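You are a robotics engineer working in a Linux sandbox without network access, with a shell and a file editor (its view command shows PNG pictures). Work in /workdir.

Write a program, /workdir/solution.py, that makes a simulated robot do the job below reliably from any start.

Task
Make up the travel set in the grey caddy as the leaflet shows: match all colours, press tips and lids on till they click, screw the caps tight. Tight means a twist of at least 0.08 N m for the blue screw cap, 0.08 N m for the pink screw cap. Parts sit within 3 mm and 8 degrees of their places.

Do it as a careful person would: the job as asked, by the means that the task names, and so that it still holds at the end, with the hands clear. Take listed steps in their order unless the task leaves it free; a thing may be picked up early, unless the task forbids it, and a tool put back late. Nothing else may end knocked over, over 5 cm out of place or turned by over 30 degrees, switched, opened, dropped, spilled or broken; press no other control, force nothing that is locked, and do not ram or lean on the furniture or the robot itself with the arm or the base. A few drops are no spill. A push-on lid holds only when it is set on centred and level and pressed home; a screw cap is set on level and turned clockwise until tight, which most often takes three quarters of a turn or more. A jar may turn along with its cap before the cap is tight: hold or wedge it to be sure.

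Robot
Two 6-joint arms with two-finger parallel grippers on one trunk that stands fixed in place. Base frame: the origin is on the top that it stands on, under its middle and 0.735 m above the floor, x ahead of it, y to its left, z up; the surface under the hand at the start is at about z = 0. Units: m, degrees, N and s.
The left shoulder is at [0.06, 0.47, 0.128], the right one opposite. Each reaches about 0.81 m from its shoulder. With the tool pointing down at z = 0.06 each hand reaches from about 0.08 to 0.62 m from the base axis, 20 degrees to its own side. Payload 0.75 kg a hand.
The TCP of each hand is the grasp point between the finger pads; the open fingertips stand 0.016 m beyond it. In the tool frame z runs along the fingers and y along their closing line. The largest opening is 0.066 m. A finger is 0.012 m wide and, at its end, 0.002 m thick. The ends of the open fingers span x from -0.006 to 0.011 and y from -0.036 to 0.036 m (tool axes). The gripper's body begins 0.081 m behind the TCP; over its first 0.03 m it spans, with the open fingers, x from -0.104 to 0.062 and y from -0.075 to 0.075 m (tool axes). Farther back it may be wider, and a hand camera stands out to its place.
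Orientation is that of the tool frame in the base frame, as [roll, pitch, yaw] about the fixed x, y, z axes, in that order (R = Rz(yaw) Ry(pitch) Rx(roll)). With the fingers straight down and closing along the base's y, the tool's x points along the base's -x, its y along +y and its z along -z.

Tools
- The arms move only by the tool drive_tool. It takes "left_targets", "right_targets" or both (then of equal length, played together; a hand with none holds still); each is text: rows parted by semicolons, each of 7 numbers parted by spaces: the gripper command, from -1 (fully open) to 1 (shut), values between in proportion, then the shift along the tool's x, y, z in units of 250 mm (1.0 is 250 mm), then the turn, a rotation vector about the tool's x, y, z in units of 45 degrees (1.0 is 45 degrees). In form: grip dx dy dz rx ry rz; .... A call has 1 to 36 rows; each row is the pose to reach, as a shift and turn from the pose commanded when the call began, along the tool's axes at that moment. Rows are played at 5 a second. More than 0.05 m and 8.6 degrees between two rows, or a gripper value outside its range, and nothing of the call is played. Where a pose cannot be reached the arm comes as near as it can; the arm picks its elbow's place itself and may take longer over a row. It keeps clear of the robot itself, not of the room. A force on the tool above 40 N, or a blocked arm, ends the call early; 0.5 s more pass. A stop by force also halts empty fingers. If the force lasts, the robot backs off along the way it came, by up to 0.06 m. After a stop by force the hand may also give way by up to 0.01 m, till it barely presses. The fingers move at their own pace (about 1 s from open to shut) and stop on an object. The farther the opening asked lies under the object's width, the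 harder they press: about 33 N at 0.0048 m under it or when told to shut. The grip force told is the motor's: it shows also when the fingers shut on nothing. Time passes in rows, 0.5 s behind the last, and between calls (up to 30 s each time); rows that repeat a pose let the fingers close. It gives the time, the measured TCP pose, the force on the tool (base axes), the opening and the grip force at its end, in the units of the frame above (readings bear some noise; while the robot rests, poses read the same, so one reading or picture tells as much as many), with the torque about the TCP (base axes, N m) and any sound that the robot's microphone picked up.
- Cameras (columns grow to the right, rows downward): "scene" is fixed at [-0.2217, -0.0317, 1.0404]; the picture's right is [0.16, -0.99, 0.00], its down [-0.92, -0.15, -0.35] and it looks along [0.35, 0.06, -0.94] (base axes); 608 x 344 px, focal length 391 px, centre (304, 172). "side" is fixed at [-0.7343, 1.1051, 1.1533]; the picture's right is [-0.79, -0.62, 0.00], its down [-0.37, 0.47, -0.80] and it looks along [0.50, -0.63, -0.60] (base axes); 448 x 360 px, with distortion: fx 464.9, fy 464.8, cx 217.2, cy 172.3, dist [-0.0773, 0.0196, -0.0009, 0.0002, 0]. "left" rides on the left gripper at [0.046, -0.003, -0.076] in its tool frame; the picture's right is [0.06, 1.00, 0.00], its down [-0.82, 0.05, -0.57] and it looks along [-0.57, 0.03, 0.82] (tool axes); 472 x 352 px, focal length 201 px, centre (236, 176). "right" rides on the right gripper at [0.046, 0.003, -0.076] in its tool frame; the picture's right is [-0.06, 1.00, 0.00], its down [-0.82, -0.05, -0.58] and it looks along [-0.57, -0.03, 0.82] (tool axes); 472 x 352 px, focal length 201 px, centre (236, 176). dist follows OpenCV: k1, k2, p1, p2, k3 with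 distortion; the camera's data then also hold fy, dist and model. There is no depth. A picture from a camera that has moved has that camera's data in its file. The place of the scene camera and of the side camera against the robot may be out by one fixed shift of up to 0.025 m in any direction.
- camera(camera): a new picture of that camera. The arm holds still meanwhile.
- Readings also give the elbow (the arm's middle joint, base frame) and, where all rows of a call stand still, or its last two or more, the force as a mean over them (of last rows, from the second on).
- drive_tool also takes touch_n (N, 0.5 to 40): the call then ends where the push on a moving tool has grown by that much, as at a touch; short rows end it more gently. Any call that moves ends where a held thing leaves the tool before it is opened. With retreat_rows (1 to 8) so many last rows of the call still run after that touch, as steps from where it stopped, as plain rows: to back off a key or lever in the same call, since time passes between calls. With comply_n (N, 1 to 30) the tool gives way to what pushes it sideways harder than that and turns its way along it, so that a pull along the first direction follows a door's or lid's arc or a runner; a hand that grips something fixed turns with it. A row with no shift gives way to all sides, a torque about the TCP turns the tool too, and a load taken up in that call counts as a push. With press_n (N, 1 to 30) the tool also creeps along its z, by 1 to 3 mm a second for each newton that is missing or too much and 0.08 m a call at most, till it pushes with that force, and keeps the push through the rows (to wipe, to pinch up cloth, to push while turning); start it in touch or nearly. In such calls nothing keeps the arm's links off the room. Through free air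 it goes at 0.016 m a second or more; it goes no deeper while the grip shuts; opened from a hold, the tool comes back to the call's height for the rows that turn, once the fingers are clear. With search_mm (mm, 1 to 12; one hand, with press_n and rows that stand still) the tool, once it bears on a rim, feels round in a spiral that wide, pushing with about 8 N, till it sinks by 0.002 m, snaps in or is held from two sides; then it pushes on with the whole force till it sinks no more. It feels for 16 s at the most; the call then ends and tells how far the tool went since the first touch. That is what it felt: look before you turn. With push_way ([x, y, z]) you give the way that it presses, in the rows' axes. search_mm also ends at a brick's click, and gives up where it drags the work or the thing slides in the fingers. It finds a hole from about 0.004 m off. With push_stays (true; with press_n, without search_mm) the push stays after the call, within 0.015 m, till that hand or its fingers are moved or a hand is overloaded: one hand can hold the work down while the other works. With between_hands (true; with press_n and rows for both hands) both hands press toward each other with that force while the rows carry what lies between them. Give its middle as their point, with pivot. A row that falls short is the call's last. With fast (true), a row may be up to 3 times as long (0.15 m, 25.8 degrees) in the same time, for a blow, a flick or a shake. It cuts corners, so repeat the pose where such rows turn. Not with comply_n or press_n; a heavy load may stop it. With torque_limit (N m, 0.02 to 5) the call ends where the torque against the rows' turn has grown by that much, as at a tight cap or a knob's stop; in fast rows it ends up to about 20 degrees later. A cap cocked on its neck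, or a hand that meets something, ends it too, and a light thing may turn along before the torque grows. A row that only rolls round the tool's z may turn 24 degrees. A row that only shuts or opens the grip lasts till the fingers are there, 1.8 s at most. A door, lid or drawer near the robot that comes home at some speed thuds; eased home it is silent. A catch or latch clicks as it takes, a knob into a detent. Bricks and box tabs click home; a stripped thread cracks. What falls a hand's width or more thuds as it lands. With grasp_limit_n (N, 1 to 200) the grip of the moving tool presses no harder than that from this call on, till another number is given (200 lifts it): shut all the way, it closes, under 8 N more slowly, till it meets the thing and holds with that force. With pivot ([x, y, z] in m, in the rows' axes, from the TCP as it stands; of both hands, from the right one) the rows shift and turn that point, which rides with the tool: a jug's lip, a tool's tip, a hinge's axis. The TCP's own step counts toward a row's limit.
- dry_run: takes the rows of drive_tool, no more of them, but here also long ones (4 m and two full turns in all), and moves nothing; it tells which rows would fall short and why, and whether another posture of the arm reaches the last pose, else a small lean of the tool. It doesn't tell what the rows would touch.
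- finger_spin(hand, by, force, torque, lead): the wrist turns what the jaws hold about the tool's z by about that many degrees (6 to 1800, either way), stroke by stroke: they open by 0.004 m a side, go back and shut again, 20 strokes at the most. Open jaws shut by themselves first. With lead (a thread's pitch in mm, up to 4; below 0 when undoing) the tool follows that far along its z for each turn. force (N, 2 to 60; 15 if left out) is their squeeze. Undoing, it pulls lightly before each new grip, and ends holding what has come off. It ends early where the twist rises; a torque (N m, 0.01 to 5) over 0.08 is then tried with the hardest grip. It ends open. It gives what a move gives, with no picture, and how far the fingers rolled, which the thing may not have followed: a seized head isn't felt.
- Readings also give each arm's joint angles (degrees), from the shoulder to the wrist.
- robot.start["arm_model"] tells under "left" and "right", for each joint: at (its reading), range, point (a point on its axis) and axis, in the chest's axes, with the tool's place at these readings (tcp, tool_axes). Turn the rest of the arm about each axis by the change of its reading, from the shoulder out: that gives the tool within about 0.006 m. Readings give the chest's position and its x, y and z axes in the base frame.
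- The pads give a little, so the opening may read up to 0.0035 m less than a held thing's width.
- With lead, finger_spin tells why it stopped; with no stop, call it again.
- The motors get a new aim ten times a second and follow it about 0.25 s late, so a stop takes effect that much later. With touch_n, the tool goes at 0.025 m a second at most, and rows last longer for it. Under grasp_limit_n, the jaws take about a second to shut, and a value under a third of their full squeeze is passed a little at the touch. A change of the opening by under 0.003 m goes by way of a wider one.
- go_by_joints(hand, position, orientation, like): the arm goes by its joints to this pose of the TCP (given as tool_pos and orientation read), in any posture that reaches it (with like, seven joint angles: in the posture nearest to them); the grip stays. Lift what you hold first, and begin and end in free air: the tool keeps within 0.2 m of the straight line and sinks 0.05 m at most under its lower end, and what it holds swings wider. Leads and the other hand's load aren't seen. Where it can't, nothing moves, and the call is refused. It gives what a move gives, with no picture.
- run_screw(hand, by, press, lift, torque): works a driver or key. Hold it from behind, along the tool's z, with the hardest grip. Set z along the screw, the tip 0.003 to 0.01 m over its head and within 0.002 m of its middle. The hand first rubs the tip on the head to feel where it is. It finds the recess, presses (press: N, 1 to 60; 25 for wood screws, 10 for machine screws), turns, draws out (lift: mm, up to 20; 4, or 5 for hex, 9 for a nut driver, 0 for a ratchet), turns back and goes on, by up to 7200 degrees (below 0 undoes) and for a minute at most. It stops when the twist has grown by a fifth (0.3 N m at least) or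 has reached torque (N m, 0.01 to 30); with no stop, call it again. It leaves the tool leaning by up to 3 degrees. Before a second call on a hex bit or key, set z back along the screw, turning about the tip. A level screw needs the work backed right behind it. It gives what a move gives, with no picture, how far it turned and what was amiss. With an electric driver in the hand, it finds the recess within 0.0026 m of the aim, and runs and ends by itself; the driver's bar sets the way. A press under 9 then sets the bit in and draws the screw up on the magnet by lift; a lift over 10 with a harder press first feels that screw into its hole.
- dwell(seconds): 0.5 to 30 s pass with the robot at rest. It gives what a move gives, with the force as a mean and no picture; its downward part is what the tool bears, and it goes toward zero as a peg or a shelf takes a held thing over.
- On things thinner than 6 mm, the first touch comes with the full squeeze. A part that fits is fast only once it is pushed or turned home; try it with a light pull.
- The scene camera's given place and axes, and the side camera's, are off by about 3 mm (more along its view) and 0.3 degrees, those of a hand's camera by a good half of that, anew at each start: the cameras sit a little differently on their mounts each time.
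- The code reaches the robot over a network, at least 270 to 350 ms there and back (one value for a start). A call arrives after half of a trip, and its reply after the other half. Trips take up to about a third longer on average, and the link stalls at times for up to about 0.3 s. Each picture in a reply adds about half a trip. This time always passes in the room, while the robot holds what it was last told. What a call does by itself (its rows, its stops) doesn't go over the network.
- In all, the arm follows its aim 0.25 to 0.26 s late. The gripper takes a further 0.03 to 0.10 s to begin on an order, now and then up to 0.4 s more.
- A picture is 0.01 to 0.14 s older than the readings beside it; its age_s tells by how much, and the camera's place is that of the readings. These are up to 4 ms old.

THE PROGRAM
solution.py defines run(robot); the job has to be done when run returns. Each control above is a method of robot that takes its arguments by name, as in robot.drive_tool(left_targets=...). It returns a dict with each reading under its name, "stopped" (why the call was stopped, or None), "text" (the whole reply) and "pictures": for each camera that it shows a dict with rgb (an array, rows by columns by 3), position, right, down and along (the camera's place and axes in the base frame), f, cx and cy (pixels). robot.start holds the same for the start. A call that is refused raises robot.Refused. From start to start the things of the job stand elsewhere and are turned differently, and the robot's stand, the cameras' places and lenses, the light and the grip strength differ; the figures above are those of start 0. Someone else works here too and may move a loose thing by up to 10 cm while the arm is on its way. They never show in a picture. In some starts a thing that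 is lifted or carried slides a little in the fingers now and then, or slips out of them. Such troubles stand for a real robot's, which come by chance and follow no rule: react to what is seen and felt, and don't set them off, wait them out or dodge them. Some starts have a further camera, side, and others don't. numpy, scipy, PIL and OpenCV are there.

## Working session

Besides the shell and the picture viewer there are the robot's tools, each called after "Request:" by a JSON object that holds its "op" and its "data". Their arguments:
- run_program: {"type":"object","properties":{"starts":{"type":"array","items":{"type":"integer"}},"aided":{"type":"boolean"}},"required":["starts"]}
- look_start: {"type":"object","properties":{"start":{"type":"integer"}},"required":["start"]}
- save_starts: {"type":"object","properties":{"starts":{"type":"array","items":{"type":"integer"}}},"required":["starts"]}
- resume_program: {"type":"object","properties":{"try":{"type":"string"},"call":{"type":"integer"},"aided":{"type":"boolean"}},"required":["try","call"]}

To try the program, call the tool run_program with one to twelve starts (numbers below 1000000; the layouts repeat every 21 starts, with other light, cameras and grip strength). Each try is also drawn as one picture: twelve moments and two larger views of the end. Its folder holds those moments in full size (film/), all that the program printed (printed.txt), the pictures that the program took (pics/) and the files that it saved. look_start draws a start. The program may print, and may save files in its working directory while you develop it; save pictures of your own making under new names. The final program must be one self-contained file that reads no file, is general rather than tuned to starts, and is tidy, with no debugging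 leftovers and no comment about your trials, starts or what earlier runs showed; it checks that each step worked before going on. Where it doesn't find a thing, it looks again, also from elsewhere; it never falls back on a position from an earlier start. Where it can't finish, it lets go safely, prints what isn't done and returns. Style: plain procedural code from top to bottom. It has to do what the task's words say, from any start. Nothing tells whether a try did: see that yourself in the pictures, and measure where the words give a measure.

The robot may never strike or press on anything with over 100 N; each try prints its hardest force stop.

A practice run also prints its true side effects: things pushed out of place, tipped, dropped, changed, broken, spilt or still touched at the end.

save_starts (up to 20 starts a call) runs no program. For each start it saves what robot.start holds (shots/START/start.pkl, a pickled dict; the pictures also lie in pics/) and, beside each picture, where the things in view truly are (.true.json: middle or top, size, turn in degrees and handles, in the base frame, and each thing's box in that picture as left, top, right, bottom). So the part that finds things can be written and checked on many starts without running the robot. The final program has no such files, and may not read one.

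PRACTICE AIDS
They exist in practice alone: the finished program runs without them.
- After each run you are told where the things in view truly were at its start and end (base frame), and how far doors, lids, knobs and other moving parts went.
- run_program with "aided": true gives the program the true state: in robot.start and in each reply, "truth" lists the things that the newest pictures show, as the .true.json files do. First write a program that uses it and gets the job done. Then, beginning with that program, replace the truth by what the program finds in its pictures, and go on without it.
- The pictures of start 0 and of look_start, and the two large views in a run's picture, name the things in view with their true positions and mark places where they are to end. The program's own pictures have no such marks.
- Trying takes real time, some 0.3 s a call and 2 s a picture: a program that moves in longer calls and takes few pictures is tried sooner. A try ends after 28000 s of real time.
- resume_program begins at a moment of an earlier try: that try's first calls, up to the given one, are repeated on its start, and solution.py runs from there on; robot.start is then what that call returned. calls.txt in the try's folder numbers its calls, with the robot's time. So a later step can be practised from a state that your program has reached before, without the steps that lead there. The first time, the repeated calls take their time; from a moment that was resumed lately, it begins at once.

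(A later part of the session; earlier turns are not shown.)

```bash
cd /workdir && sed -n 1,330p solution.py
```

```text
"""Makes up the lens travel set in its caddy.

Poses are 4 x 4 matrices in the base frame, in metres; the tables of shapes are in millimetres.
"""
from itertools import product

import cv2
import numpy as np
from scipy.ndimage import binary_fill_holes
from scipy.optimize import least_squares
from scipy.spatial.transform import Rotation

MM = 0.001
DEG = np.pi / 180
X, Y, Z = 0, 1, 2
UP = np.array([0, 0, 1.0])


# ---------------------------------------------------------------- poses

def pose(rotation=np.eye(3), position=(0, 0, 0)):
    rotation, position = np.asarray(rotation, float), np.asarray(position, float)
    result = np.zeros(np.broadcast_shapes(rotation.shape[:-2], position.shape[:-1]) + (4, 4))
    result[..., :3, :3] = rotation
    result[..., :3, 3] = position
    result[..., 3, 3] = 1
    return result


def shift(x=0, y=0, z=0):
    return pose(position=np.stack(np.broadcast_arrays(x, y, z), -1))


def turn(axis, angle):
    result = pose(position=np.zeros(np.shape(angle) + (3,)))
    i, j = (axis + 1) % 3, (axis + 2) % 3
    result[..., i, i] = result[..., j, j] = np.cos(angle)
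    result[..., j, i] = np.sin(angle)
    result[..., i, j] = -np.sin(angle)
    return result


def inverse(frame):
    back = np.swapaxes(frame[..., :3, :3], -1, -2)
    return pose(back, -(back @ frame[..., :3, 3:])[..., 0])


def rotated(frame, vectors):
    return np.asarray(vectors, float) @ np.swapaxes(frame[..., :3, :3], -1, -2)


def mapped(frame, points):
    origin = frame[..., :3, 3]
    return rotated(frame, points) + (origin if np.ndim(points) == 1 else origin[..., None, :])


def nudged(frame, step):
    """The frame shifted by step[:3] and turned about its origin by step[3:], in the outer axes."""
    step = np.asarray(step, float)
    spin = Rotation.from_rotvec(step[..., 3:].reshape(-1, 3)).as_matrix().reshape(step.shape[:-1] + (3, 3))
    return pose(spin @ frame[..., :3, :3], frame[..., :3, 3] + step[..., :3])


def offset(frame, base):
    """The step that nudges base into frame."""
    spin = Rotation.from_matrix(frame[:3, :3] @ base[:3, :3].T).as_rotvec()
    return np.r_[frame[:3, 3] - base[:3, 3], spin]


def length(vectors):
    return np.linalg.norm(vectors, axis=-1)


def unit(vectors):
    return vectors / (length(vectors)[..., None] + 1e-12)


def lean(frame):
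    return np.arccos(np.clip(frame[..., 2, 2], -1, 1))


def heading(frame):
    return np.arctan2(frame[..., 1, 0] - frame[..., 0, 1], frame[..., 0, 0] + frame[..., 1, 1])


def raised(frame, height):
    return shift(z=height) @ frame


def upright(frame):
    return pose(position=frame[:3, 3]) @ turn(Z, heading(frame))


def pointing_down(x, y, z, yaw, pitch=0, roll=0):
    return shift(x, y, z) @ turn(Z, yaw * DEG) @ turn(Y, pitch * DEG) @ turn(X, roll * DEG) @ turn(Y, np.pi)


# ---------------------------------------------------------------- arms

HANDS = ('left', 'right')
SIDE = {'left': 1.0, 'right': -1.0}
SHOULDER = {hand: np.array([0.06, 0.47 * SIDE[hand], 0.128]) for hand in HANDS}
ELBOW, FOREARM, HAND_LENGTH = (0.05955, 0.3), 0.3, 0.1998
JOINT_RANGE = np.array([[-100, -95, 14, -120, 10, -171], [170, 66, 172, 120, 123, 171]]) * DEG
TOOL_SKEW = -0.0008


def links(hand, q):
    """Frames of the upper arm, forearm, forearm end, wrist and tool."""
    q, sense = np.asarray(q, float), -SIDE[hand]
    upper = shift(*SHOULDER[hand]) @ turn(Z, sense * q[..., 0]) @ turn(Y, q[..., 1])
    fore = upper @ shift(ELBOW[0], 0, ELBOW[1]) @ turn(Y, q[..., 2])
    end = fore @ shift(z=FOREARM) @ turn(Z, sense * q[..., 3])
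    wrist = end @ turn(Y, q[..., 4])
    tool = wrist @ turn(Z, sense * (q[..., 5] - TOOL_SKEW)) @ shift(z=HAND_LENGTH) @ turn(Y, TOOL_SKEW)
    return upper, fore, end, wrist, tool


def forward(hand, q):
    return links(hand, q)[4]


def backward(hand, tool):
    """Joint angles for a tool pose; NaN where it is out of reach."""
    sense = -SIDE[hand]
    wrist = tool @ turn(Y, -TOOL_SKEW) @ shift(z=-HAND_LENGTH)
    at = wrist[..., :3, 3] - SHOULDER[hand]
    bearing, radius = np.arctan2(at[..., 1], at[..., 0]), length(at[..., :2])
    upper, crook = np.hypot(*ELBOW), np.arctan2(*ELBOW)
    cosine = (length(at) ** 2 - upper ** 2 - FOREARM ** 2) / (2 * upper * FOREARM)
    bend = np.arccos(np.where(abs(cosine) <= 1, cosine, np.nan))
    q1 = np.arctan2(radius, at[..., 2]) - np.arctan2(FOREARM * np.sin(bend), upper + FOREARM * cosine) - crook
    rest = inverse(turn(Z, bearing) @ turn(Y, q1 + bend + crook)) @ wrist
    return np.stack([sense * bearing, q1, bend + crook, sense * np.arctan2(rest[..., 1, 2], rest[..., 0, 2]),
                     lean(rest), sense * np.arctan2(rest[..., 2, 1], -rest[..., 2, 0]) + TOOL_SKEW], -1)


def within_range(q, spare=0.0):
    return np.all((q >= JOINT_RANGE[0] + spare) & (q <= JOINT_RANGE[1] - spare), -1)


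def joint_axes(hand, q):
    """Axis of each joint and a point on it."""
    upper, fore, end, wrist, _ = links(hand, q)
    sense = -SIDE[hand]
    axes = [np.broadcast_to([0, 0, sense], upper.shape[:-2] + (3,)), upper[..., :3, 1], fore[..., :3, 1],
            sense * fore[..., :3, 2], wrist[..., :3, 1], sense * wrist[..., :3, 2]]
    return np.stack(axes, -2), np.stack([f[..., :3, 3] for f in (upper, upper, fore, end, end, end)], -2)


def jacobian(hand, q, point):
    axes, origins = joint_axes(hand, q)
    return np.vstack([np.cross(axes, point - origins).T, axes.T])


def weight_torques(hand, q):
    upper, fore, _, wrist, tool = links(hand, q)
    axes, origins = joint_axes(hand, q)
    torques = np.zeros(np.shape(q))
    for mass, frame, centre, last in ((0.8, upper, (0.04, 0, 0.204), 1), (0.74, fore, (0, 0, 0.18), 2),
                                      (0.12, wrist, (0, 0, 0.045), 4), (0.68, tool, (-0.02, 0, -0.1), 5)):
        moments = np.cross(mapped(frame, centre)[..., None, :] - origins, [0, 0, -9.81 * mass])
        torques += (moments * axes).sum(-1) * (np.arange(6) <= last)
    return torques


# ---------------------------------------------------------------- shapes

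# How an edge shows: the mix of red, green and blue that is higher on its inner side (none: any step in brightness).
EDGE_MIX = {'blue': (-1, 0, 1), 'pink': (0.8, -1.2, 0.4), 'green': (-0.7, 1.2, -0.5), 'yellow': (0.5, 0.6, -1.1),
            'wood': (1, 0, -1), 'white': (0.3, 0.3, 0.4), 'dark': (-0.35, -0.35, -0.35), 'glass': (-0.35, -0.35, -0.35),
            'any': (0, 0, 0)}


def piece(profile, colour=None, core=(0, 0), at=(0, 0), marks=None, solid=True):
    """A body swept round a rounded rectangle, whose straight sides have the half lengths core.

    The profile lists (corner radius, height[, share of the core]), outward along the bottom, up, and inward over
    the top. Its outline shows in colour; marks tells how the rims at some points of the profile show.
    """
    profile = np.array([(*point, 1)[:3] for point in profile], float)
    marks = marks or {}
    blocks = [(*at, *np.multiply(core, max(a[2], b[2]) if a[2] == b[2] else (a[2] + b[2]) / 2), a[0], b[0], a[1], b[1])
              for a, b in zip(profile, profile[1:]) if solid and b[1] > a[1]]
    if not colour and not marks:
        return {'blocks': np.reshape(blocks, (-1, 8)) * MM}
    spacing = max(3.0, max(core) / 9)
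    rings, ring_marks = [], []
    for k, (a, b) in enumerate(zip(profile, profile[1:])):
        span = np.hypot(b[0] - a[0] + (b[2] - a[2]) * max(core), b[1] - a[1])
        cuts = int(np.ceil(span / spacing)) if colour else 1
        rings += [a + (b - a) * i / cuts for i in range(cuts)]
        ring_marks += [marks.get(k, '')] + [''] * (cuts - 1)
    rings = np.array(rings + [profile[-1]])
    arc = 4 if max(core) else 8 if profile[:, 0].max() > 4.5 else 4
    anchors, rays = [], []
    for quarter, signs in enumerate(((1, 1), (-1, 1), (-1, -1), (1, -1))):
        corner, following = np.multiply(core, signs), np.multiply(core, (-signs[1], signs[0]))
        cuts = int(np.ceil(length(following - corner) / spacing))
        anchors += [corner] * arc + [corner + (following - corner) * i / cuts for i in range(cuts)]
        rays += [(quarter + i / arc) * np.pi / 2 for i in range(arc)] + [(quarter + 1) * np.pi / 2] * cuts
    rays = np.stack([np.cos(rays), np.sin(rays), np.zeros(len(rays))], -1)
    grid = np.c_[anchors, np.zeros(len(rays))] * rings[:, 2, None, None] + rays * rings[:, 0, None, None] * (1 + 0.2 / arc ** 2)
    grid = (grid + np.c_[np.tile(at, (len(rings), 1)), rings[:, 1]][:, None]) * MM
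    ahead = np.roll(grid, -1, 1)
    areas = np.cross(ahead[1:] - grid[:-1], grid[1:] - ahead[:-1]) / 2
    normals = unit(areas)
    count, outlined = len(rays), bool(colour)
    rim_mix = np.repeat(np.array([EDGE_MIX[mark or colour or 'any'] for mark in ring_marks[1:]], float)[:, None], count, 1)
    rim_convex = (normals[:-1] * unit(grid[2:] - grid[1:-1])).sum(-1) < -0.02
    rim_rule = np.where(np.array(ring_marks[1:])[:, None] != '', 2, rim_convex * outlined)
    before = np.roll(normals, 1, 1)
    side_rule = ((before * unit((ahead - grid)[1:] + (ahead - grid)[:-1])).sum(-1) < -0.02) * outlined
    rims = [(grid + ahead)[1:-1] / 2, (ahead - grid)[1:-1], normals[:-1], normals[1:],
            np.broadcast_to(rays, rim_mix.shape), rim_mix, rim_rule[..., None]]
    sides = [(grid[1:] + grid[:-1]) / 2, grid[1:] - grid[:-1], normals, before, normals,
             np.broadcast_to(EDGE_MIX[colour or 'any'], normals.shape), side_rule[..., None]]
    edges = np.vstack([np.concatenate(columns, -1).reshape(-1, 19) for columns in (rims, sides)])
    edges = edges[(edges[:, 18] > 0) & (length(edges[:, 3:6]) > 1e-5)]
    skin = np.concatenate([(grid[1:] + grid[:-1] + ahead[1:] + ahead[:-1]) / 4, areas], -1).reshape(-1, 6)
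    return {'blocks': np.reshape(blocks, (-1, 8)) * MM, 'edges': edges, 'colour': colour, 'points': grid.reshape(-1, 3),
            'skin': skin[length(skin[:, 3:]) > 1e-9]}


def slab(width, depth, bottom, top, radius=0.5, at=(0, 0), **looks):
    return piece([(0, bottom, 0), (radius, bottom), (radius, top), (0, top, 0)],
                 core=(width / 2 - radius, depth / 2 - radius), at=at, **looks)


def post(radius, bottom, top, at=(0, 0), **looks):
    return slab(2 * radius, 2 * radius, bottom, top, radius, at, **looks)


def patch(width, depth, radius, height, at, mark):
    """A painted patch, or the mouth of a pocket, on a level face."""
    return piece([(radius + 0.4, height), (radius, height), (radius - 0.4, height)],
                 core=(width / 2 - radius, depth / 2 - radius), at=at, marks={1: mark}, solid=False)


def shape(*pieces):
    """Blocks (what is solid), edges (what a fit follows), skin (what shows in its colour) and hull (outermost points) of a thing."""
    blocks = np.vstack([p['blocks'] for p in pieces])
    reach = blocks[:, 2:4] + blocks[:, 4:6].max(1, keepdims=True)
    low = np.r_[(blocks[:, :2] - reach).min(0), blocks[:, 6].min()]
    high = np.r_[(blocks[:, :2] + reach).max(0), blocks[:, 7].max()]
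    result = {'blocks': blocks, 'centre': (low + high) / 2, 'half': (high - low) / 2,
              'edges': np.vstack([p.get('edges', np.zeros((0, 19))) for p in pieces])}
    for coloured in (p for p in pieces if p.get('colour')):
        total = np.cumsum(length(coloured['skin'][:, 3:]))
        picks = coloured['skin'][np.searchsorted(total, np.sort(np.arange(1, 241) * 0.6180339 % 1) * total[-1])]
        points = np.vstack([p['points'] for p in pieces if 'points' in p])
        extremes = (points @ np.random.default_rng(0).normal(0, 1, (3, 200))).argmax(0)
        result.update(colour=coloured['colour'], skin=np.c_[picks[:, :3], unit(picks[:, 3:]) * total[-1] / len(picks)],
                      hull=np.vstack([points[np.unique(extremes)], picks[::5, :3]]))
    return result


CADDY_TOP, BOARD_TOP = 28, 8
POCKETS = {'blue bottle': (-56, 24), 'pink bottle': (-2, 24), 'case': (-29, -26), 'mirror': (52, 26),
           'applicator': (52, -24)}
DOTS = {'blue': (-56, 45, 4), 'pink': (-2, 45, 4), 'white': (-71, -26, 3.5), 'green': (13, -26, 3.5)}
WELLS = {'green lid': (18, 0), 'white lid': (-18, 0)}
RING = [(11.9, 8), (11.8, 8), (11.8, 17), (10, 17), (10, 8), (9.9, 8)]

SHAPES = {
    'table': shape(slab(3000, 3000, -100, 0)),
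    'wall': shape(slab(3000, 200, 0, 1500)),
    'clutter': shape(slab(3000, 600, 0, 60), slab(3000, 400, 0, 250, at=(0, 40))),
    'mast foot': shape(post(52, 0, 36), post(43, 36, 75), post(30, 75, 112)),
    'mast': shape(post(26, 0, 490), post(95, 520, 690, (75, 0))),
    'left base': shape(slab(196, 196, 0, 6, 85), slab(160, 100, 0, 6, at=(-130, 0)), post(56, 6, 165), slab(140, 76, 6, 70, 15, (-135, 0))),
    'base guard': shape(slab(228, 216, 0, 84, 97, (-3, 0)), post(53, 84, 165), slab(220, 190, 0, 84, 70, (-90, 0))),
    'leaflet': shape(slab(422, 299, -160, 0, at=(0, 151.5), marks={2: 'any'}),
                     slab(112, 69, -0.1, 0, 5, at=(102, 49.5), colour='dark')),
    'caddy': shape(slab(170, 104, 0, CADDY_TOP, 8, marks={2: 'any'}),
                   patch(26.7, 26.7, 2, CADDY_TOP, POCKETS['blue bottle'], 'dark'),
                   patch(26.7, 26.7, 2, CADDY_TOP, POCKETS['pink bottle'], 'dark'),
                   patch(71, 33, 2, CADDY_TOP, POCKETS['case'], 'dark'),
                   patch(48.8, 4.7, 1, CADDY_TOP, POCKETS['mirror'], 'dark'),
                   patch(13, 13, 6.5, CADDY_TOP, POCKETS['applicator'], 'dark'),
                   *[patch(2 * r, 2 * r, r, CADDY_TOP, (x, y), colour) for colour, (x, y, r) in DOTS.items()]),
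    'left board': shape(slab(190, 200, 0, BOARD_TOP, colour='wood'), post(9, 8, 20, (0, 65)),
                        post(9, 8, 14, (0, 0)), post(9, 8, 14, (0, -65))),
    'right board': shape(slab(170, 200, 0, BOARD_TOP, colour='wood'), slab(52, 16, 8, 22, at=(0, 66)),
                         slab(10, 25, 8, 13, at=(8, -64)), slab(10, 25, 8, 13, at=(-36, -64))),
    'case': shape(slab(70, 32, 0, 8, 6, marks={2: 'white'}), piece(RING, 'green', at=WELLS['green lid'], marks={1: 'green', 4: 'pink'}),
                  piece(RING, at=WELLS['white lid'], marks={2: 'white', 3: 'dark'})),
    'green lid': shape(post(14.5, 0, 11.5, colour='green')),
    'white lid': shape(post(14.5, 0, 11.5, colour='white', marks={1: 'white', 2: 'white'})),
    'mirror': shape(slab(48, 4, 0, 58, colour='glass')),
    'applicator': shape(piece([(0, 0), (5.95, 0), (5.95, 43.2), (2.8, 50), (2.8, 55), (5.6, 60), (0, 60)], 'yellow')),
}
SHAPES['right base'] = SHAPES['left base']
for _colour in ('blue', 'pink'):
    SHAPES[_colour + ' bottle'] = shape(
        piece([(0, 0, 0), (3.9, 0), (4.9, 1), (4.9, 46.3), (7.8, 54, 0), (7.8, 66, 0), (4.6, 66, 0), (4.6, 62, 0)], _colour,
              core=(8, 8), marks={6: 'dark'}))
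    SHAPES[_colour + ' tip'] = shape(
        piece([(0, 0), (3.6, 0), (4.3, 1), (4.3, 7), (7.4, 7), (7.4, 9.5), (5.2, 9.5), (4.6, 17.5), (1.6, 24), (0, 24)], _colour))
    SHAPES[_colour + ' cap'] = shape(piece([(8.1, 3), (8.1, 0), (11.4, 0), (11.4, 30.7), (0, 30.7)], _colour, marks={1: 'dark'}))

# What the arms always keep clear of; the clutter is whatever stands on the table's far left end.
FURNITURE = {
    'table': pose(), 'wall': shift(0, -0.695, 0), 'clutter': shift(0, 1.14, 0),
    'mast foot': pose(), 'mast': shift(0, 0, 0.105) @ turn(Y, -19 * DEG),
    'left base': shift(*SHOULDER['left'][:2], 0), 'right base': shift(*SHOULDER['right'][:2], 0),
}
LEAFLET_PANEL = shift(0, -0.0965, 0) @ turn(X, 62 * DEG)

# Where things stand now.
place = {}


def depth_outside(name, frame, points):
    """Signed distance of the points from a thing's blocks."""
    blocks = SHAPES[name]['blocks']
    local = mapped(inverse(frame), points)[..., None, :]
    dx, dy = (abs(local[..., k] - blocks[:, k]) - blocks[:, 2 + k] for k in (X, Y))
    up = np.clip((local[..., Z] - blocks[:, 6]) / (blocks[:, 7] - blocks[:, 6]), 0, 1)
    side = np.hypot(np.maximum(dx, 0), np.maximum(dy, 0)) + np.minimum(np.maximum(dx, dy), 0)
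    side -= blocks[:, 4] + (blocks[:, 5] - blocks[:, 4]) * up
    dz = np.maximum(blocks[:, 6] - local[..., Z], local[..., Z] - blocks[:, 7])
    return (np.hypot(np.maximum(side, 0), np.maximum(dz, 0)) + np.minimum(np.maximum(side, dz), 0)).min(-1)


def distance(points, things, limit):
    """Distance of the points from the nearest of the things, up to the limit."""
    flat = points.reshape(-1, 3)
    result = np.full(len(flat), limit)
    low, high = flat.min(0, initial=9), flat.max(0, initial=-9)
```

Request:
{"op": "run_program", "data": {"starts": [192,193,194,195,196,197,198,199,200,201,202,203]}}

```text
start 192: the program ran to its end; ended at 812 s after 520 calls; force stops 0; side effects: none; picture: runs/041_start192/film.png
truly, at the start (base frame, m): travel caddy middle [0.188, -0.048, 0.014], turned 102.0 degrees; blue dropper bottle middle [0.309, 0.238, 0.033], turned -150.0 degrees; pink dropper bottle middle [0.205, 0.135, 0.041], turned -153.0 degrees; flat lens case middle [0.015, -0.224, 0.013], turned 31.0 degrees; pocket mirror middle [0.206, -0.245, 0.037], turned -90.0 degrees; lens applicator middle [0.205, 0.175, 0.038], turned -90.0 degrees; blue dropper tip middle [0.168, 0.286, 0.012], turned 87.0 degrees; blue screw cap middle [0.085, 0.337, 0.016], turned 75.0 degrees; pink dropper tip middle [0.218, 0.296, 0.012], turned -39.0 degrees; pink screw cap middle [0.061, 0.242, 0.024], turned 101.0 degrees; white press lid middle [0.378, -0.32, 0.006], turned 58.0 degrees; green press lid middle [0.112, -0.189, 0.014], turned 116.0 degrees; travel set leaflet middle [0.37, -0.04, 0.133], turned -90.0 degrees; first travel set parts board middle [0.14, 0.175, 0.01], turned -90.0 degrees; second travel set parts board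 middle [0.14, -0.245, 0.011], turned -90.0 degrees
truly, at the end (base frame, m): travel caddy middle [0.185, -0.043, 0.014], turned 101.0 degrees; blue dropper bottle middle [0.172, -0.103, 0.041], turned -80.0 degrees; pink dropper bottle middle [0.162, -0.05, 0.041], turned -170.0 degrees; flat lens case middle [0.216, -0.067, 0.031], turned 100.0 degrees; pocket mirror middle [0.15, 0.003, 0.039], turned 101.0 degrees; lens applicator middle [0.199, 0.013, 0.038], turned -101.0 degrees; blue dropper tip middle [0.172, -0.103, 0.079], turned 179.0 degrees; blue screw cap middle [0.172, -0.103, 0.079], turned -153.0 degrees; pink dropper tip middle [0.162, -0.05, 0.079], turned -153.0 degrees; pink screw cap middle [0.162, -0.05, 0.079], turned -7.0 degrees; white press lid middle [0.219, -0.085, 0.037], turned 176.0 degrees; green press lid middle [0.212, -0.049, 0.037], turned -163.0 degrees; second travel set parts board middle [0.139, -0.245, 0.011], turned -90.0 degrees; first travel set parts board middle [0.14, 0.176, 0.01], turned -90.0 degrees; travel set leaflet middle [0.37, -0.04, 0.133], turned -90.0 degrees
The travel set is made up.

start 193: the program ran to its end; ended at 1054 s after 681 calls; force stops 0; side effects: none; picture: runs/041_start193/film.png
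truly, at the start (base frame, m): travel caddy middle [0.123, -0.036, 0.014], turned -98.0 degrees; blue dropper bottle middle [0.243, 0.325, 0.013], turned -85.0 degrees; pink dropper bottle middle [0.175, 0.115, 0.041], turned -7.0 degrees; flat lens case middle [0.241, -0.191, 0.017], turned 82.0 degrees; pocket mirror middle [0.212, -0.267, 0.037], turned -91.0 degrees; lens applicator middle [0.205, 0.175, 0.038], turned -90.0 degrees; blue dropper tip middle [0.022, 0.258, 0.012], turned -127.0 degrees; blue screw cap middle [0.165, 0.366, 0.016], turned 27.0 degrees; pink screw cap middle [0.153, 0.202, 0.024], turned 31.0 degrees; white press lid middle [0.077, -0.2, 0.014], turned 109.0 degrees; green press lid middle [0.066, -0.328, 0.014], turned 149.0 degrees; travel set leaflet middle [0.387, -0.044, 0.133], turned -88.0 degrees; first travel set parts board middle [0.14, 0.175, 0.01], turned -90.0 degrees; second travel set parts board middle [0.146, -0.266, 0.011], turned -91.0 degrees
truly, at the end (base frame, m): travel caddy middle [0.127, -0.03, 0.014], turned -96.0 degrees; blue dropper bottle middle [0.157, 0.023, 0.041], turned 173.0 degrees; pink dropper bottle middle [0.151, -0.03, 0.041], turned 172.0 degrees; flat lens case middle [0.103, 0.002, 0.031], turned -96.0 degrees; pocket mirror middle [0.146, -0.085, 0.039], turned -96.0 degrees; lens applicator middle [0.097, -0.08, 0.038], turned -40.0 degrees; blue dropper tip middle [0.157, 0.023, 0.079], turned 109.0 degrees; blue screw cap middle [0.157, 0.023, 0.079], turned 161.0 degrees; pink screw cap middle [0.151, -0.03, 0.079], turned 126.0 degrees; white press lid middle [0.105, 0.02, 0.037], turned -91.0 degrees; green press lid middle [0.101, -0.016, 0.037], turned 47.0 degrees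; second travel set parts board middle [0.145, -0.266, 0.011], turned -91.0 degrees; first travel set parts board middle [0.14, 0.176, 0.01], turned -90.0 degrees; travel set leaflet middle [0.387, -0.044, 0.133], turned -88.0 degrees
blue bottle: the blue bottle is not where it was
white lid: the right arm was stopped: stopped in row 10 (right hand): the held thing left the tool; the commanded pose is now the measured one
white lid: the fingers do not get round the white lid
white lid: the white lid lies otherwise than it seemed
white lid: the white lid lies otherwise than it seemed
white lid: the white lid lies otherwise than it seemed
white lid: the white lid lies otherwise than it seemed
white lid: the white lid lies otherwise than it seemed
white lid: the white lid lies otherwise than it seemed
white lid: the white lid lies otherwise than it seemed
white lid: the white lid lies otherwise than it seemed
The travel set is made up.

start 194: the program ran to its end; ended at 1076 s after 705 calls; force stops 0; side effects: none; picture: runs/041_start194/film.png
truly, at the start (base frame, m): travel caddy middle [0.15, -0.051, 0.014], turned -90.0 degrees; blue dropper bottle middle [-0.055, 0.095, 0.033], turned 166.0 degrees; pink dropper bottle middle [0.094, 0.333, 0.033], turned -19.0 degrees; flat lens case middle [0.165, -0.343, 0.015], turned -28.0 degrees; pocket mirror middle [0.215, -0.249, 0.037], turned -89.0 degrees; lens applicator middle [0.205, 0.175, 0.038], turned -90.0 degrees; blue dropper tip middle [0.235, 0.042, 0.006], turned 9.0 degrees; blue screw cap middle [0.184, 0.056, 0.011], turned -179.0 degrees; pink dropper tip middle [0.239, 0.145, 0.02], turned -19.0 degrees; pink screw cap middle [0.22, 0.238, 0.024], turned -142.0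 degrees; white press lid middle [0.246, -0.025, 0.006], turned 162.0 degrees; green press lid middle [-0.052, -0.241, 0.006], turned -61.0 degrees; travel set leaflet middle [0.391, -0.017, 0.133], turned -93.0 degrees; first travel set parts board middle [0.14, 0.175, 0.01], turned -90.0 degrees; second travel set parts board middle [0.149, -0.249, 0.011], turned -89.0 degrees
truly, at the end (base frame, m): travel caddy middle [0.149, -0.039, 0.014], turned -91.0 degrees; blue dropper bottle middle [0.174, 0.017, 0.041], turned -3.0 degrees; pink dropper bottle middle [0.173, -0.037, 0.041], turned 89.0 degrees; flat lens case middle [0.124, -0.01, 0.031], turned -91.0 degrees; pocket mirror middle [0.175, -0.091, 0.039], turned -90.0 degrees; lens applicator middle [0.125, -0.091, 0.038], turned -152.0 degrees; blue dropper tip middle [0.174, 0.017, 0.079], turned -83.0 degrees; blue screw cap middle [0.174, 0.017, 0.079], turned -62.0 degrees; pink dropper tip middle [0.173, -0.037, 0.079], turned -113.0 degrees; pink screw cap middle [0.173, -0.037, 0.079], turned -90.0 degrees; white press lid middle [0.124, 0.008, 0.037], turned 67.0 degrees; green press lid middle [0.124, -0.028, 0.037], turned 22.0 degrees; second travel set parts board middle [0.148, -0.25, 0.011], turned -89.0 degrees; first travel set parts board middle [0.139, 0.176, 0.01], turned -90.0 degrees; travel set leaflet middle [0.391, -0.017, 0.133], turned -93.0 degrees
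blue tip: the fingers have missed the blue tip
blue cap: the blue cap lies otherwise than it seemed
applicator: the applicator does not go in
The travel set is made up.

start 195: the program ran to its end; ended at 882 s after 601 calls; force stops 0; side effects: none; picture: runs/041_start195/film.png
truly, at the start (base frame, m): travel caddy middle [0.14, 0.06, 0.014], turned -90.0 degrees; blue dropper bottle middle [0.048, 0.239, 0.021], turned 0.0 degrees; pink dropper bottle middle [-0.028, 0.335, 0.013], turned 180.0 degrees; flat lens case middle [0.128, -0.303, 0.013], turned 43.0 degrees; pocket mirror middle [0.206, -0.197, 0.037], turned -97.0 degrees; lens applicator middle [0.187, 0.287, 0.038], turned -99.0 degrees; blue dropper tip middle [0.17, 0.169, 0.012], turned -5.0 degrees; blue screw cap middle [0.221, 0.361, 0.024], turned 179.0 degrees; pink dropper tip middle [0.287, 0.303, 0.012], turned -147.0 degrees; pink screw cap middle [0.099, 0.339, 0.024], turned -133.0 degrees; white press lid middle [0.142, -0.104, 0.014], turned 31.0 degrees; green press lid middle [0.147, -0.161, 0.014], turned 144.0 degrees; travel set leaflet middle [0.377, 0.058, 0.133], turned -91.0 degrees; second travel set parts board middle [0.14, -0.189, 0.011], turned -97.0 degrees; first travel set parts board middle [0.123, 0.298, 0.01], turned -99.0 degrees
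truly, at the end (base frame, m): travel caddy middle [0.14, 0.062, 0.014], turned -90.0 degrees; blue dropper bottle middle [0.164, 0.118, 0.041], turned 90.0 degrees; pink dropper bottle middle [0.164, 0.064, 0.041], turned -1.0 degrees; flat lens case middle [0.114, 0.091, 0.031], turned -90.0 degrees; pocket mirror middle [0.167, 0.01, 0.039], turned -89.0 degrees; lens applicator middle [0.117, 0.01, 0.038], turned -52.0 degrees; blue dropper tip middle [0.164, 0.118, 0.079], turned -110.0 degrees; blue screw cap middle [0.164, 0.118, 0.079], turned -168.0 degrees; pink screw cap middle [0.164, 0.064, 0.079], turned -20.0 degrees; white press lid middle [0.114, 0.109, 0.037], turned 121.0 degrees; green press lid middle [0.115, 0.073, 0.037], turned 48.0 degrees; first travel set parts board middle [0.122, 0.299, 0.01], turned -99.0 degrees; second travel set parts board middle [0.14, -0.189, 0.011], turned -97.0 degrees; travel set leaflet middle [0.377, 0.058, 0.133], turned -91.0 degrees
The travel set is made up.

start 196: the program ran to its end; ended at 901 s after 573 calls; force stops 0; side effects: none; picture: runs/041_start196/film.png
truly, at the start (base frame, m): travel caddy middle [0.132, -0.044, 0.014], turned -94.0 degrees; blue dropper bottle middle [-0.036, 0.159, 0.033], turned -34.0 degrees; pink dropper bottle middle [0.225, 0.366, 0.033], turned 15.0 degrees; flat lens case middle [0.037, -0.222, 0.016], turned -30.0 degrees; pocket mirror middle [0.206, -0.245, 0.037], turned -90.0 degrees; lens applicator middle [0.205, 0.175, 0.038], turned -90.0 degrees; blue dropper tip middle [0.194, 0.047, 0.006], turned 13.0 degrees; blue screw cap middle [0.155, 0.346, 0.016], turned 39.0 degrees; pink dropper tip middle [0.248, -0.007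, 0.012], turned -105.0 degrees; pink screw cap middle [0.273, 0.244, 0.011], turned 90.0 degrees; white press lid middle [0.235, -0.062, 0.006], turned -81.0 degrees; green press lid middle [-0.004, -0.113, 0.006], turned 142.0 degrees; travel set leaflet middle [0.39, 0.005, 0.133], turned -92.0 degrees; first travel set parts board middle [0.14, 0.175, 0.01], turned -90.0 degrees; second travel set parts board middle [0.14, -0.245, 0.011], turned -90.0 degrees
truly, at the end (base frame, m): travel caddy middle [0.136, -0.038, 0.014], turned -95.0 degrees; blue dropper bottle middle [0.164, 0.016, 0.041], turned -5.0 degrees; pink dropper bottle middle [0.16, -0.038, 0.041], turned -97.0 degrees; flat lens case middle [0.113, -0.007, 0.031], turned -95.0 degrees; pocket mirror middle [0.157, -0.092, 0.039], turned -94.0 degrees; lens applicator middle [0.107, -0.087, 0.038], turned 73.0 degrees; blue screw cap middle [0.164, 0.016, 0.079], turned -178.0 degrees; pink dropper tip middle [0.16, -0.038, 0.079], turned -108.0 degrees; pink screw cap middle [0.16, -0.038, 0.079], turned -97.0 degrees; white press lid middle [0.115, 0.011, 0.037], turned 178.0 degrees; green press lid middle [0.111, -0.025, 0.037], turned -157.0 degrees; second travel set parts board middle [0.139, -0.245, 0.011], turned -90.0 degrees; first travel set parts board middle [0.14, 0.176, 0.01], turned -90.0 degrees; travel set leaflet middle [0.39, 0.005, 0.133], turned -92.0 degrees
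The travel set is made up.

start 197: the program ran to its end; ended at 910 s after 622 calls; force stops 0; side effects: none; picture: runs/041_start197/film.png
truly, at the start (base frame, m): travel caddy middle [0.165, -0.034, 0.014], turned 78.0 degrees; blue dropper bottle middle [0.042, 0.161, 0.041], turned -6.0 degrees; pink dropper bottle middle [0.094, 0.196, 0.041], turned -93.0 degrees; flat lens case middle [0.213, -0.174, 0.017], turned -19.0 degrees; pocket mirror middle [0.206, -0.245, 0.037], turned -90.0 degrees; lens applicator middle [0.205, 0.175, 0.038], turned -90.0 degrees; blue dropper tip middle [0.006, -0.121, 0.012], turned 175.0 degrees; blue screw cap middle [0.17, 0.307, 0.016], turned 141.0 degrees; pink dropper tip middle [0.189, 0.089, 0.02], turned -78.0 degrees; pink screw cap middle [0.189, 0.395, 0.016], turned -146.0 degrees; white press lid middle [-0.006, -0.192, 0.006], turned 25.0 degrees; green press lid middle [0.101, -0.305, 0.014], turned 57.0 degrees; travel set leaflet middle [0.383, 0.014, 0.133], turned -86.0 degrees; second travel set parts board middle [0.14, -0.245, 0.011], turned -90.0 degrees; first travel set parts board middle [0.14, 0.175, 0.01], turned -90.0 degrees
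truly, at the end (base frame, m): travel caddy middle [0.166, -0.034, 0.014], turned 78.0 degrees; blue dropper bottle middle [0.131, -0.084, 0.041], turned -15.0 degrees; pink dropper bottle middle [0.142, -0.031, 0.041], turned -105.0 degrees; flat lens case middle [0.186, -0.068, 0.031], turned 78.0 degrees; pocket mirror middle [0.152, 0.022, 0.039], turned 78.0 degrees; lens applicator middle [0.2, 0.012, 0.038], turned 20.0 degrees; blue dropper tip middle [0.131, -0.084, 0.079], turned 96.0 degrees; blue screw cap middle [0.131, -0.084, 0.079], turned 15.0 degrees; pink dropper tip middle [0.142, -0.031, 0.079], turned 17.0 degrees; pink screw cap middle [0.142, -0.031, 0.079], turned 3.0 degrees; white press lid middle [0.182, -0.086, 0.037], turned -32.0 degrees; green press lid middle [0.189, -0.051, 0.037], turned -146.0 degrees; second travel set parts board middle [0.14, -0.245, 0.011], turned -90.0 degrees; first travel set parts board middle [0.14, 0.175, 0.01], turned -90.0 degrees; travel set leaflet middle [0.383, 0.014, 0.133], turned -86.0 degrees
blue cap: the blue cap does not go in
The travel set is made up.

start 198: the program ran to its end; ended at 748 s after 505 calls; force stops 0; side effects: none; picture: runs/041_start198/film.png
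truly, at the start (base frame, m): travel caddy middle [0.148, 0.012, 0.014], turned -108.0 degrees; blue dropper bottle middle [-0.036, -0.107, 0.033], turned -125.0 degrees; pink dropper bottle middle [0.045, 0.296, 0.041], turned 64.0 degrees; flat lens case middle [0.022, -0.211, 0.014], turned 133.0 degrees; pocket mirror middle [0.206, -0.195, 0.037], turned -90.0 degrees; lens applicator middle [0.205, 0.225, 0.038], turned -90.0 degrees; blue dropper tip middle [0.015, 0.211, 0.006], turned -104.0 degrees; blue screw cap middle [0.105, 0.359, 0.016], turned 102.0 degrees; pink dropper tip middle [-0.022, 0.241, 0.012], turned 33.0 degrees; pink screw cap middle [0.159, 0.371, 0.016], turned -24.0 degrees; white press lid middle [0.095, -0.124, 0.014], turned 36.0 degrees; green press lid middle [0.186, -0.27, 0.014], turned -118.0 degrees; first travel set parts board middle [0.14, 0.225, 0.01], turned -90.0 degrees; second travel set parts board middle [0.14, -0.195, 0.011], turned -90.0 degrees
truly, at the end (base frame, m): travel caddy middle [0.149, 0.01, 0.014], turned -109.0 degrees; blue dropper bottle middle [0.19, 0.054, 0.041], turned -21.0 degrees; pink dropper bottle middle [0.172, 0.004, 0.041], turned 160.0 degrees; flat lens case middle [0.134, 0.045, 0.031], turned -109.0 degrees; pocket mirror middle [0.156, -0.049, 0.039], turned -109.0 degrees; lens applicator middle [0.109, -0.031, 0.038], turned -50.0 degrees; blue dropper tip middle [0.19, 0.054, 0.079], turned 127.0 degrees; blue screw cap middle [0.19, 0.054, 0.079], turned -64.0 degrees; pink dropper tip middle [0.172, 0.004, 0.079], turned 161.0 degrees; pink screw cap middle [0.172, 0.004, 0.079], turned 77.0 degrees; white press lid middle [0.14, 0.062, 0.037], turned 31.0 degrees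; green press lid middle [0.128, 0.028, 0.037], turned 88.0 degrees; first travel set parts board middle [0.14, 0.226, 0.01], turned -90.0 degrees; second travel set parts board middle [0.14, -0.195, 0.011], turned -90.0 degrees; travel set leaflet middle [0.389, 0.007, 0.133], turned -83.0 degrees
The travel set is made up.

start 199: the program ran to its end; ended at 1185 s after 748 calls; force stops 0; side effects: none; picture: runs/041_start199/film.png
truly, at the start (base frame, m): travel caddy middle [0.12, 0.022, 0.014], turned -84.0 degrees; blue dropper bottle middle [0.072, 0.167, 0.021], turned 164.0 degrees; pink dropper bottle middle [0.217, 0.033, 0.033], turned -74.0 degrees; flat lens case middle [0.077, -0.125, 0.019], turned 127.0 degrees; pocket mirror middle [0.206, -0.195, 0.037], turned -90.0 degrees; lens applicator middle [0.205, 0.225, 0.038], turned -90.0 degrees; blue dropper tip middle [0.003, 0.2, 0.012], turned 31.0 degrees; blue screw cap middle [0.268, 0.246, 0.011], turned 88.0 degrees; pink dropper tip middle [0.225, 0.343, 0.012], turned -47.0 degrees; pink screw cap middle [0.011, 0.243, 0.011], turned 82.0 degrees; white press lid middle [0.049, -0.331, 0.006], turned 42.0 degrees; green press lid middle [0.189, -0.278, 0.014], turned 76.0 degrees; first travel set parts board middle [0.14, 0.225, 0.01], turned -90.0 degrees; travel set leaflet middle [0.392, 0.043, 0.133], turned -92.0 degrees; second travel set parts board middle [0.14, -0.195, 0.011], turned -90.0 degrees
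truly, at the end (base frame, m): travel caddy middle [0.124, 0.025, 0.014], turned -84.0 degrees; blue dropper bottle middle [0.141, 0.084, 0.041], turned -83.0 degrees; pink dropper bottle middle [0.147, 0.03, 0.041], turned 6.0 degrees; flat lens case middle [0.095, 0.051, 0.031], turned -84.0 degrees; pocket mirror middle [0.157, -0.023, 0.039], turned -84.0 degrees; lens applicator middle [0.106, -0.029, 0.038], turned -63.0 degrees; blue dropper tip middle [0.141, 0.083, 0.079], turned 104.0 degrees; blue screw cap middle [0.141, 0.083, 0.079], turned -22.0 degrees; pink screw cap middle [0.147, 0.03, 0.079], turned 174.0 degrees; white press lid middle [0.093, 0.069, 0.037], turned -15.0 degrees; green press lid middle [0.097, 0.033, 0.037], turned 41.0 degrees; first travel set parts board middle [0.139, 0.226, 0.01], turned -90.0 degrees; second travel set parts board middle [0.14, -0.195, 0.011], turned -90.0 degrees; travel set leaflet middle [0.392, 0.043, 0.133], turned -92.0 degrees
green lid: the green lid lies otherwise than it seemed
white lid: the right arm was stopped: stopped in row 9 (right hand): the held thing left the tool; the commanded pose is now the measured one
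green lid: the green lid lies otherwise than it seemed
white lid: the white lid is not to be seen
white lid: the left arm was stopped: out of reach
The travel set is made up.

start 200: the program ran to its end; ended at 763 s after 507 calls; force stops 0; side effects: none; picture: runs/041_start200/film.png
truly, at the start (base frame, m): travel caddy middle [0.127, -0.052, 0.014], turned -95.0 degrees; blue dropper bottle middle [0.223, 0.102, 0.041], turned -163.0 degrees; pink dropper bottle middle [-0.038, 0.123, 0.033], turned -176.0 degrees; flat lens case middle [0.019, -0.192, 0.014], turned 152.0 degrees; pocket mirror middle [0.206, -0.245, 0.037], turned -90.0 degrees; lens applicator middle [0.205, 0.175, 0.038], turned -90.0 degrees; blue dropper tip middle [0.216, 0.141, 0.02], turned 103.0 degrees; blue screw cap middle [0.156, 0.224, 0.024], turned -152.0 degrees; pink dropper tip middle [0.082, 0.293, 0.012], turned 120.0 degrees; pink screw cap middle [0.247, 0.329, 0.016], turned 116.0 degrees; white press lid middle [0.148, -0.299, 0.014], turned 68.0 degrees; green press lid middle [-0.054, -0.232, 0.006], turned -80.0 degrees; travel set leaflet middle [0.364, 0.018, 0.133], turned -91.0 degrees; first travel set parts board middle [0.14, 0.175, 0.01], turned -90.0 degrees; second travel set parts board middle [0.14, -0.245, 0.011], turned -90.0 degrees
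truly, at the end (base frame, m): travel caddy middle [0.129, -0.049, 0.014], turned -97.0 degrees; blue dropper bottle middle [0.16, 0.004, 0.041], turned -100.0 degrees; pink dropper bottle middle [0.153, -0.05, 0.041], turned -10.0 degrees; flat lens case middle [0.107, -0.017, 0.031], turned -97.0 degrees; pocket mirror middle [0.148, -0.104, 0.039], turned -96.0 degrees; lens applicator middle [0.099, -0.097, 0.038], turned -158.0 degrees; blue dropper tip middle [0.16, 0.004, 0.079], turned 68.0 degrees; blue screw cap middle [0.16, 0.004, 0.079], turned 179.0 degrees; pink dropper tip middle [0.153, -0.05, 0.079], turned -18.0 degrees; pink screw cap middle [0.153, -0.05, 0.079], turned 30.0 degrees; white press lid middle [0.109, 0.001, 0.037], turned 140.0 degrees; green press lid middle [0.104, -0.035, 0.037], turned 1.0 degrees; second travel set parts board middle [0.139, -0.245, 0.011], turned -90.0 degrees; first travel set parts board middle [0.14, 0.175, 0.01], turned -90.0 degrees; travel set leaflet middle [0.364, 0.018, 0.133], turned -91.0 degrees
pink bottle: the pink bottle lies otherwise than it seemed
The travel set is made up.

start 201: the program ran to its end; ended at 845 s after 544 calls; force stops 0; side effects: none; picture: runs/041_start201/film.png
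truly, at the start (base frame, m): travel caddy middle [0.15, -0.043, 0.014], turned -90.0 degrees; blue dropper bottle middle [0.009, 0.324, 0.033], turned -158.0 degrees; pink dropper bottle middle [0.142, 0.056, 0.034], turned -90.0 degrees; flat lens case middle [0.04, -0.144, 0.012], turned -3.0 degrees; pocket mirror middle [0.206, -0.245, 0.037], turned -90.0 degrees; lens applicator middle [0.181, 0.174, 0.038], turned -88.0 degrees; blue dropper tip middle [0.241, 0.178, 0.006], turned 71.0 degrees; blue screw cap middle [0.107, 0.324, 0.016], turned -38.0 degrees; pink dropper tip middle [0.247, -0.061, 0.012], turned 89.0 degrees; pink screw cap middle [0.147, 0.256, 0.024], turned -54.0 degrees; white press lid middle [0.225, -0.32, 0.014], turned -59.0 degrees; green press lid middle [0.393, -0.322, 0.006], turned -156.0 degrees; travel set leaflet middle [0.383, -0.023, 0.133], turned -89.0 degrees; first travel set parts board middle [0.116, 0.172, 0.01], turned -88.0 degrees; second travel set parts board middle [0.14, -0.245, 0.011], turned -90.0 degrees
truly, at the end (base frame, m): travel caddy middle [0.143, -0.031, 0.014], turned -100.0 degrees; blue dropper bottle middle [0.176, 0.02, 0.041], turned 78.0 degrees; pink dropper bottle middle [0.167, -0.033, 0.041], turned 169.0 degrees; flat lens case middle [0.123, 0.001, 0.031], turned -100.0 degrees; pocket mirror middle [0.159, -0.087, 0.039], turned -99.0 degrees; lens applicator middle [0.111, -0.079, 0.038], turned -103.0 degrees; blue dropper tip middle [0.176, 0.02, 0.079], turned 14.0 degrees; blue screw cap middle [0.176, 0.02, 0.079], turned 62.0 degrees; pink dropper tip middle [0.167, -0.033, 0.079], turned 112.0 degrees; pink screw cap middle [0.167, -0.033, 0.079], turned 0.0 degrees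; white press lid middle [0.126, 0.019, 0.037], turned 111.0 degrees; green press lid middle [0.12, -0.016, 0.037], turned -85.0 degrees; second travel set parts board middle [0.139, -0.245, 0.011], turned -90.0 degrees; first travel set parts board middle [0.115, 0.173, 0.01], turned -88.0 degrees; travel set leaflet middle [0.383, -0.023, 0.133], turned -89.0 degrees
The travel set is made up.

start 202: the program ran to its end; ended at 844 s after 554 calls; force stops 0; side effects: none; picture: runs/041_start202/film.png
truly, at the start (base frame, m): travel caddy middle [0.137, 0.0, 0.014], turned -85.0 degrees; blue dropper bottle middle [0.271, 0.225, 0.031], turned -177.0 degrees; pink dropper bottle middle [0.132, 0.367, 0.033], turned -63.0 degrees; flat lens case middle [0.072, -0.289, 0.017], turned 38.0 degrees; pocket mirror middle [0.214, -0.212, 0.037], turned -89.0 degrees; lens applicator middle [0.205, 0.225, 0.038], turned -90.0 degrees; blue dropper tip middle [0.007, 0.252, 0.006], turned -99.0 degrees; blue screw cap middle [0.055, 0.202, 0.024], turned 24.0 degrees; pink dropper tip middle [0.169, 0.192, 0.02], turned -87.0 degrees; pink screw cap middle [0.121, 0.141, 0.024], turned 36.0 degrees; white press lid middle [0.242, -0.055, 0.006], turned -93.0 degrees; green press lid middle [0.238, 0.066, 0.006], turned 164.0 degrees; travel set leaflet middle [0.374, 0.036, 0.133], turned -90.0 degrees; first travel set parts board middle [0.14, 0.225, 0.01], turned -90.0 degrees; second travel set parts board middle [0.148, -0.213, 0.011], turned -89.0 degrees
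truly, at the end (base frame, m): travel caddy middle [0.139, 0.002, 0.014], turned -86.0 degrees; blue dropper bottle middle [0.159, 0.06, 0.041], turned 2.0 degrees; pink dropper bottle middle [0.163, 0.006, 0.041], turned 3.0 degrees; flat lens case middle [0.111, 0.028, 0.031], turned -86.0 degrees; pocket mirror middle [0.17, -0.048, 0.039], turned -86.0 degrees; lens applicator middle [0.119, -0.052, 0.038], turned -154.0 degrees; blue dropper tip middle [0.159, 0.06, 0.079], turned -51.0 degrees; blue screw cap middle [0.159, 0.06, 0.079], turned -102.0 degrees; pink dropper tip middle [0.163, 0.006, 0.079], turned 65.0 degrees; pink screw cap middle [0.163, 0.006, 0.079], turned -62.0 degrees; white press lid middle [0.11, 0.046, 0.037], turned 115.0 degrees; green press lid middle [0.113, 0.01, 0.037], turned -64.0 degrees; second travel set parts board middle [0.147, -0.214, 0.011], turned -89.0 degrees; first travel set parts board middle [0.14, 0.225, 0.01], turned -90.0 degrees; travel set leaflet middle [0.374, 0.036, 0.133], turned -90.0 degrees
The travel set is made up.

start 203: the program ran to its end; ended at 815 s after 520 calls; force stops 0; side effects: none; picture: runs/041_start203/film.png
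truly, at the start (base frame, m): travel caddy middle [0.167, -0.079, 0.014], turned 1.0 degrees; blue dropper bottle middle [0.205, 0.214, 0.041], turned -120.0 degrees; pink dropper bottle middle [0.076, 0.257, 0.041], turned 119.0 degrees; flat lens case middle [0.205, -0.318, 0.017], turned 87.0 degrees; pocket mirror middle [0.207, -0.24, 0.037], turned -91.0 degrees; lens applicator middle [0.205, 0.175, 0.038], turned -90.0 degrees; blue dropper tip middle [0.266, 0.251, 0.006], turned -35.0 degrees; blue screw cap middle [-0.055, 0.075, 0.016], turned -117.0 degrees; pink dropper tip middle [0.14, 0.301, 0.012], turned -13.0 degrees; pink screw cap middle [0.243, 0.041, 0.016], turned -165.0 degrees; white press lid middle [0.155, 0.045, 0.006], turned 161.0 degrees; green press lid middle [0.0, -0.116, 0.006], turned 158.0 degrees; travel set leaflet middle [0.386, -0.005, 0.133], turned -86.0 degrees; second travel set parts board middle [0.141, -0.239, 0.011], turned -91.0 degrees; first travel set parts board middle [0.14, 0.175, 0.01], turned -90.0 degrees
truly, at the end (base frame, m): travel caddy middle [0.169, -0.078, 0.014], turned 2.0 degrees; blue dropper bottle middle [0.112, -0.056, 0.041], turned -1.0 degrees; pink dropper bottle middle [0.166, -0.054, 0.041], turned -1.0 degrees; flat lens case middle [0.14, -0.105, 0.031], turned 2.0 degrees; pocket mirror middle [0.219, -0.051, 0.039], turned 2.0 degrees; lens applicator middle [0.222, -0.101, 0.038], turned -38.0 degrees; blue dropper tip middle [0.112, -0.056, 0.079], turned 56.0 degrees; blue screw cap middle [0.112, -0.056, 0.079], turned -143.0 degrees; pink dropper tip middle [0.166, -0.054, 0.079], turned 135.0 degrees; pink screw cap middle [0.166, -0.054, 0.079], turned 6.0 degrees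; white press lid middle [0.122, -0.106, 0.037], turned -94.0 degrees; green press lid middle [0.158, -0.104, 0.037], turned 139.0 degrees; second travel set parts board middle [0.141, -0.239, 0.011], turned -91.0 degrees; first travel set parts board middle [0.139, 0.176, 0.01], turned -89.0 degrees; travel set leaflet middle [0.386, -0.005, 0.133], turned -86.0 degrees
The travel set is made up.
```

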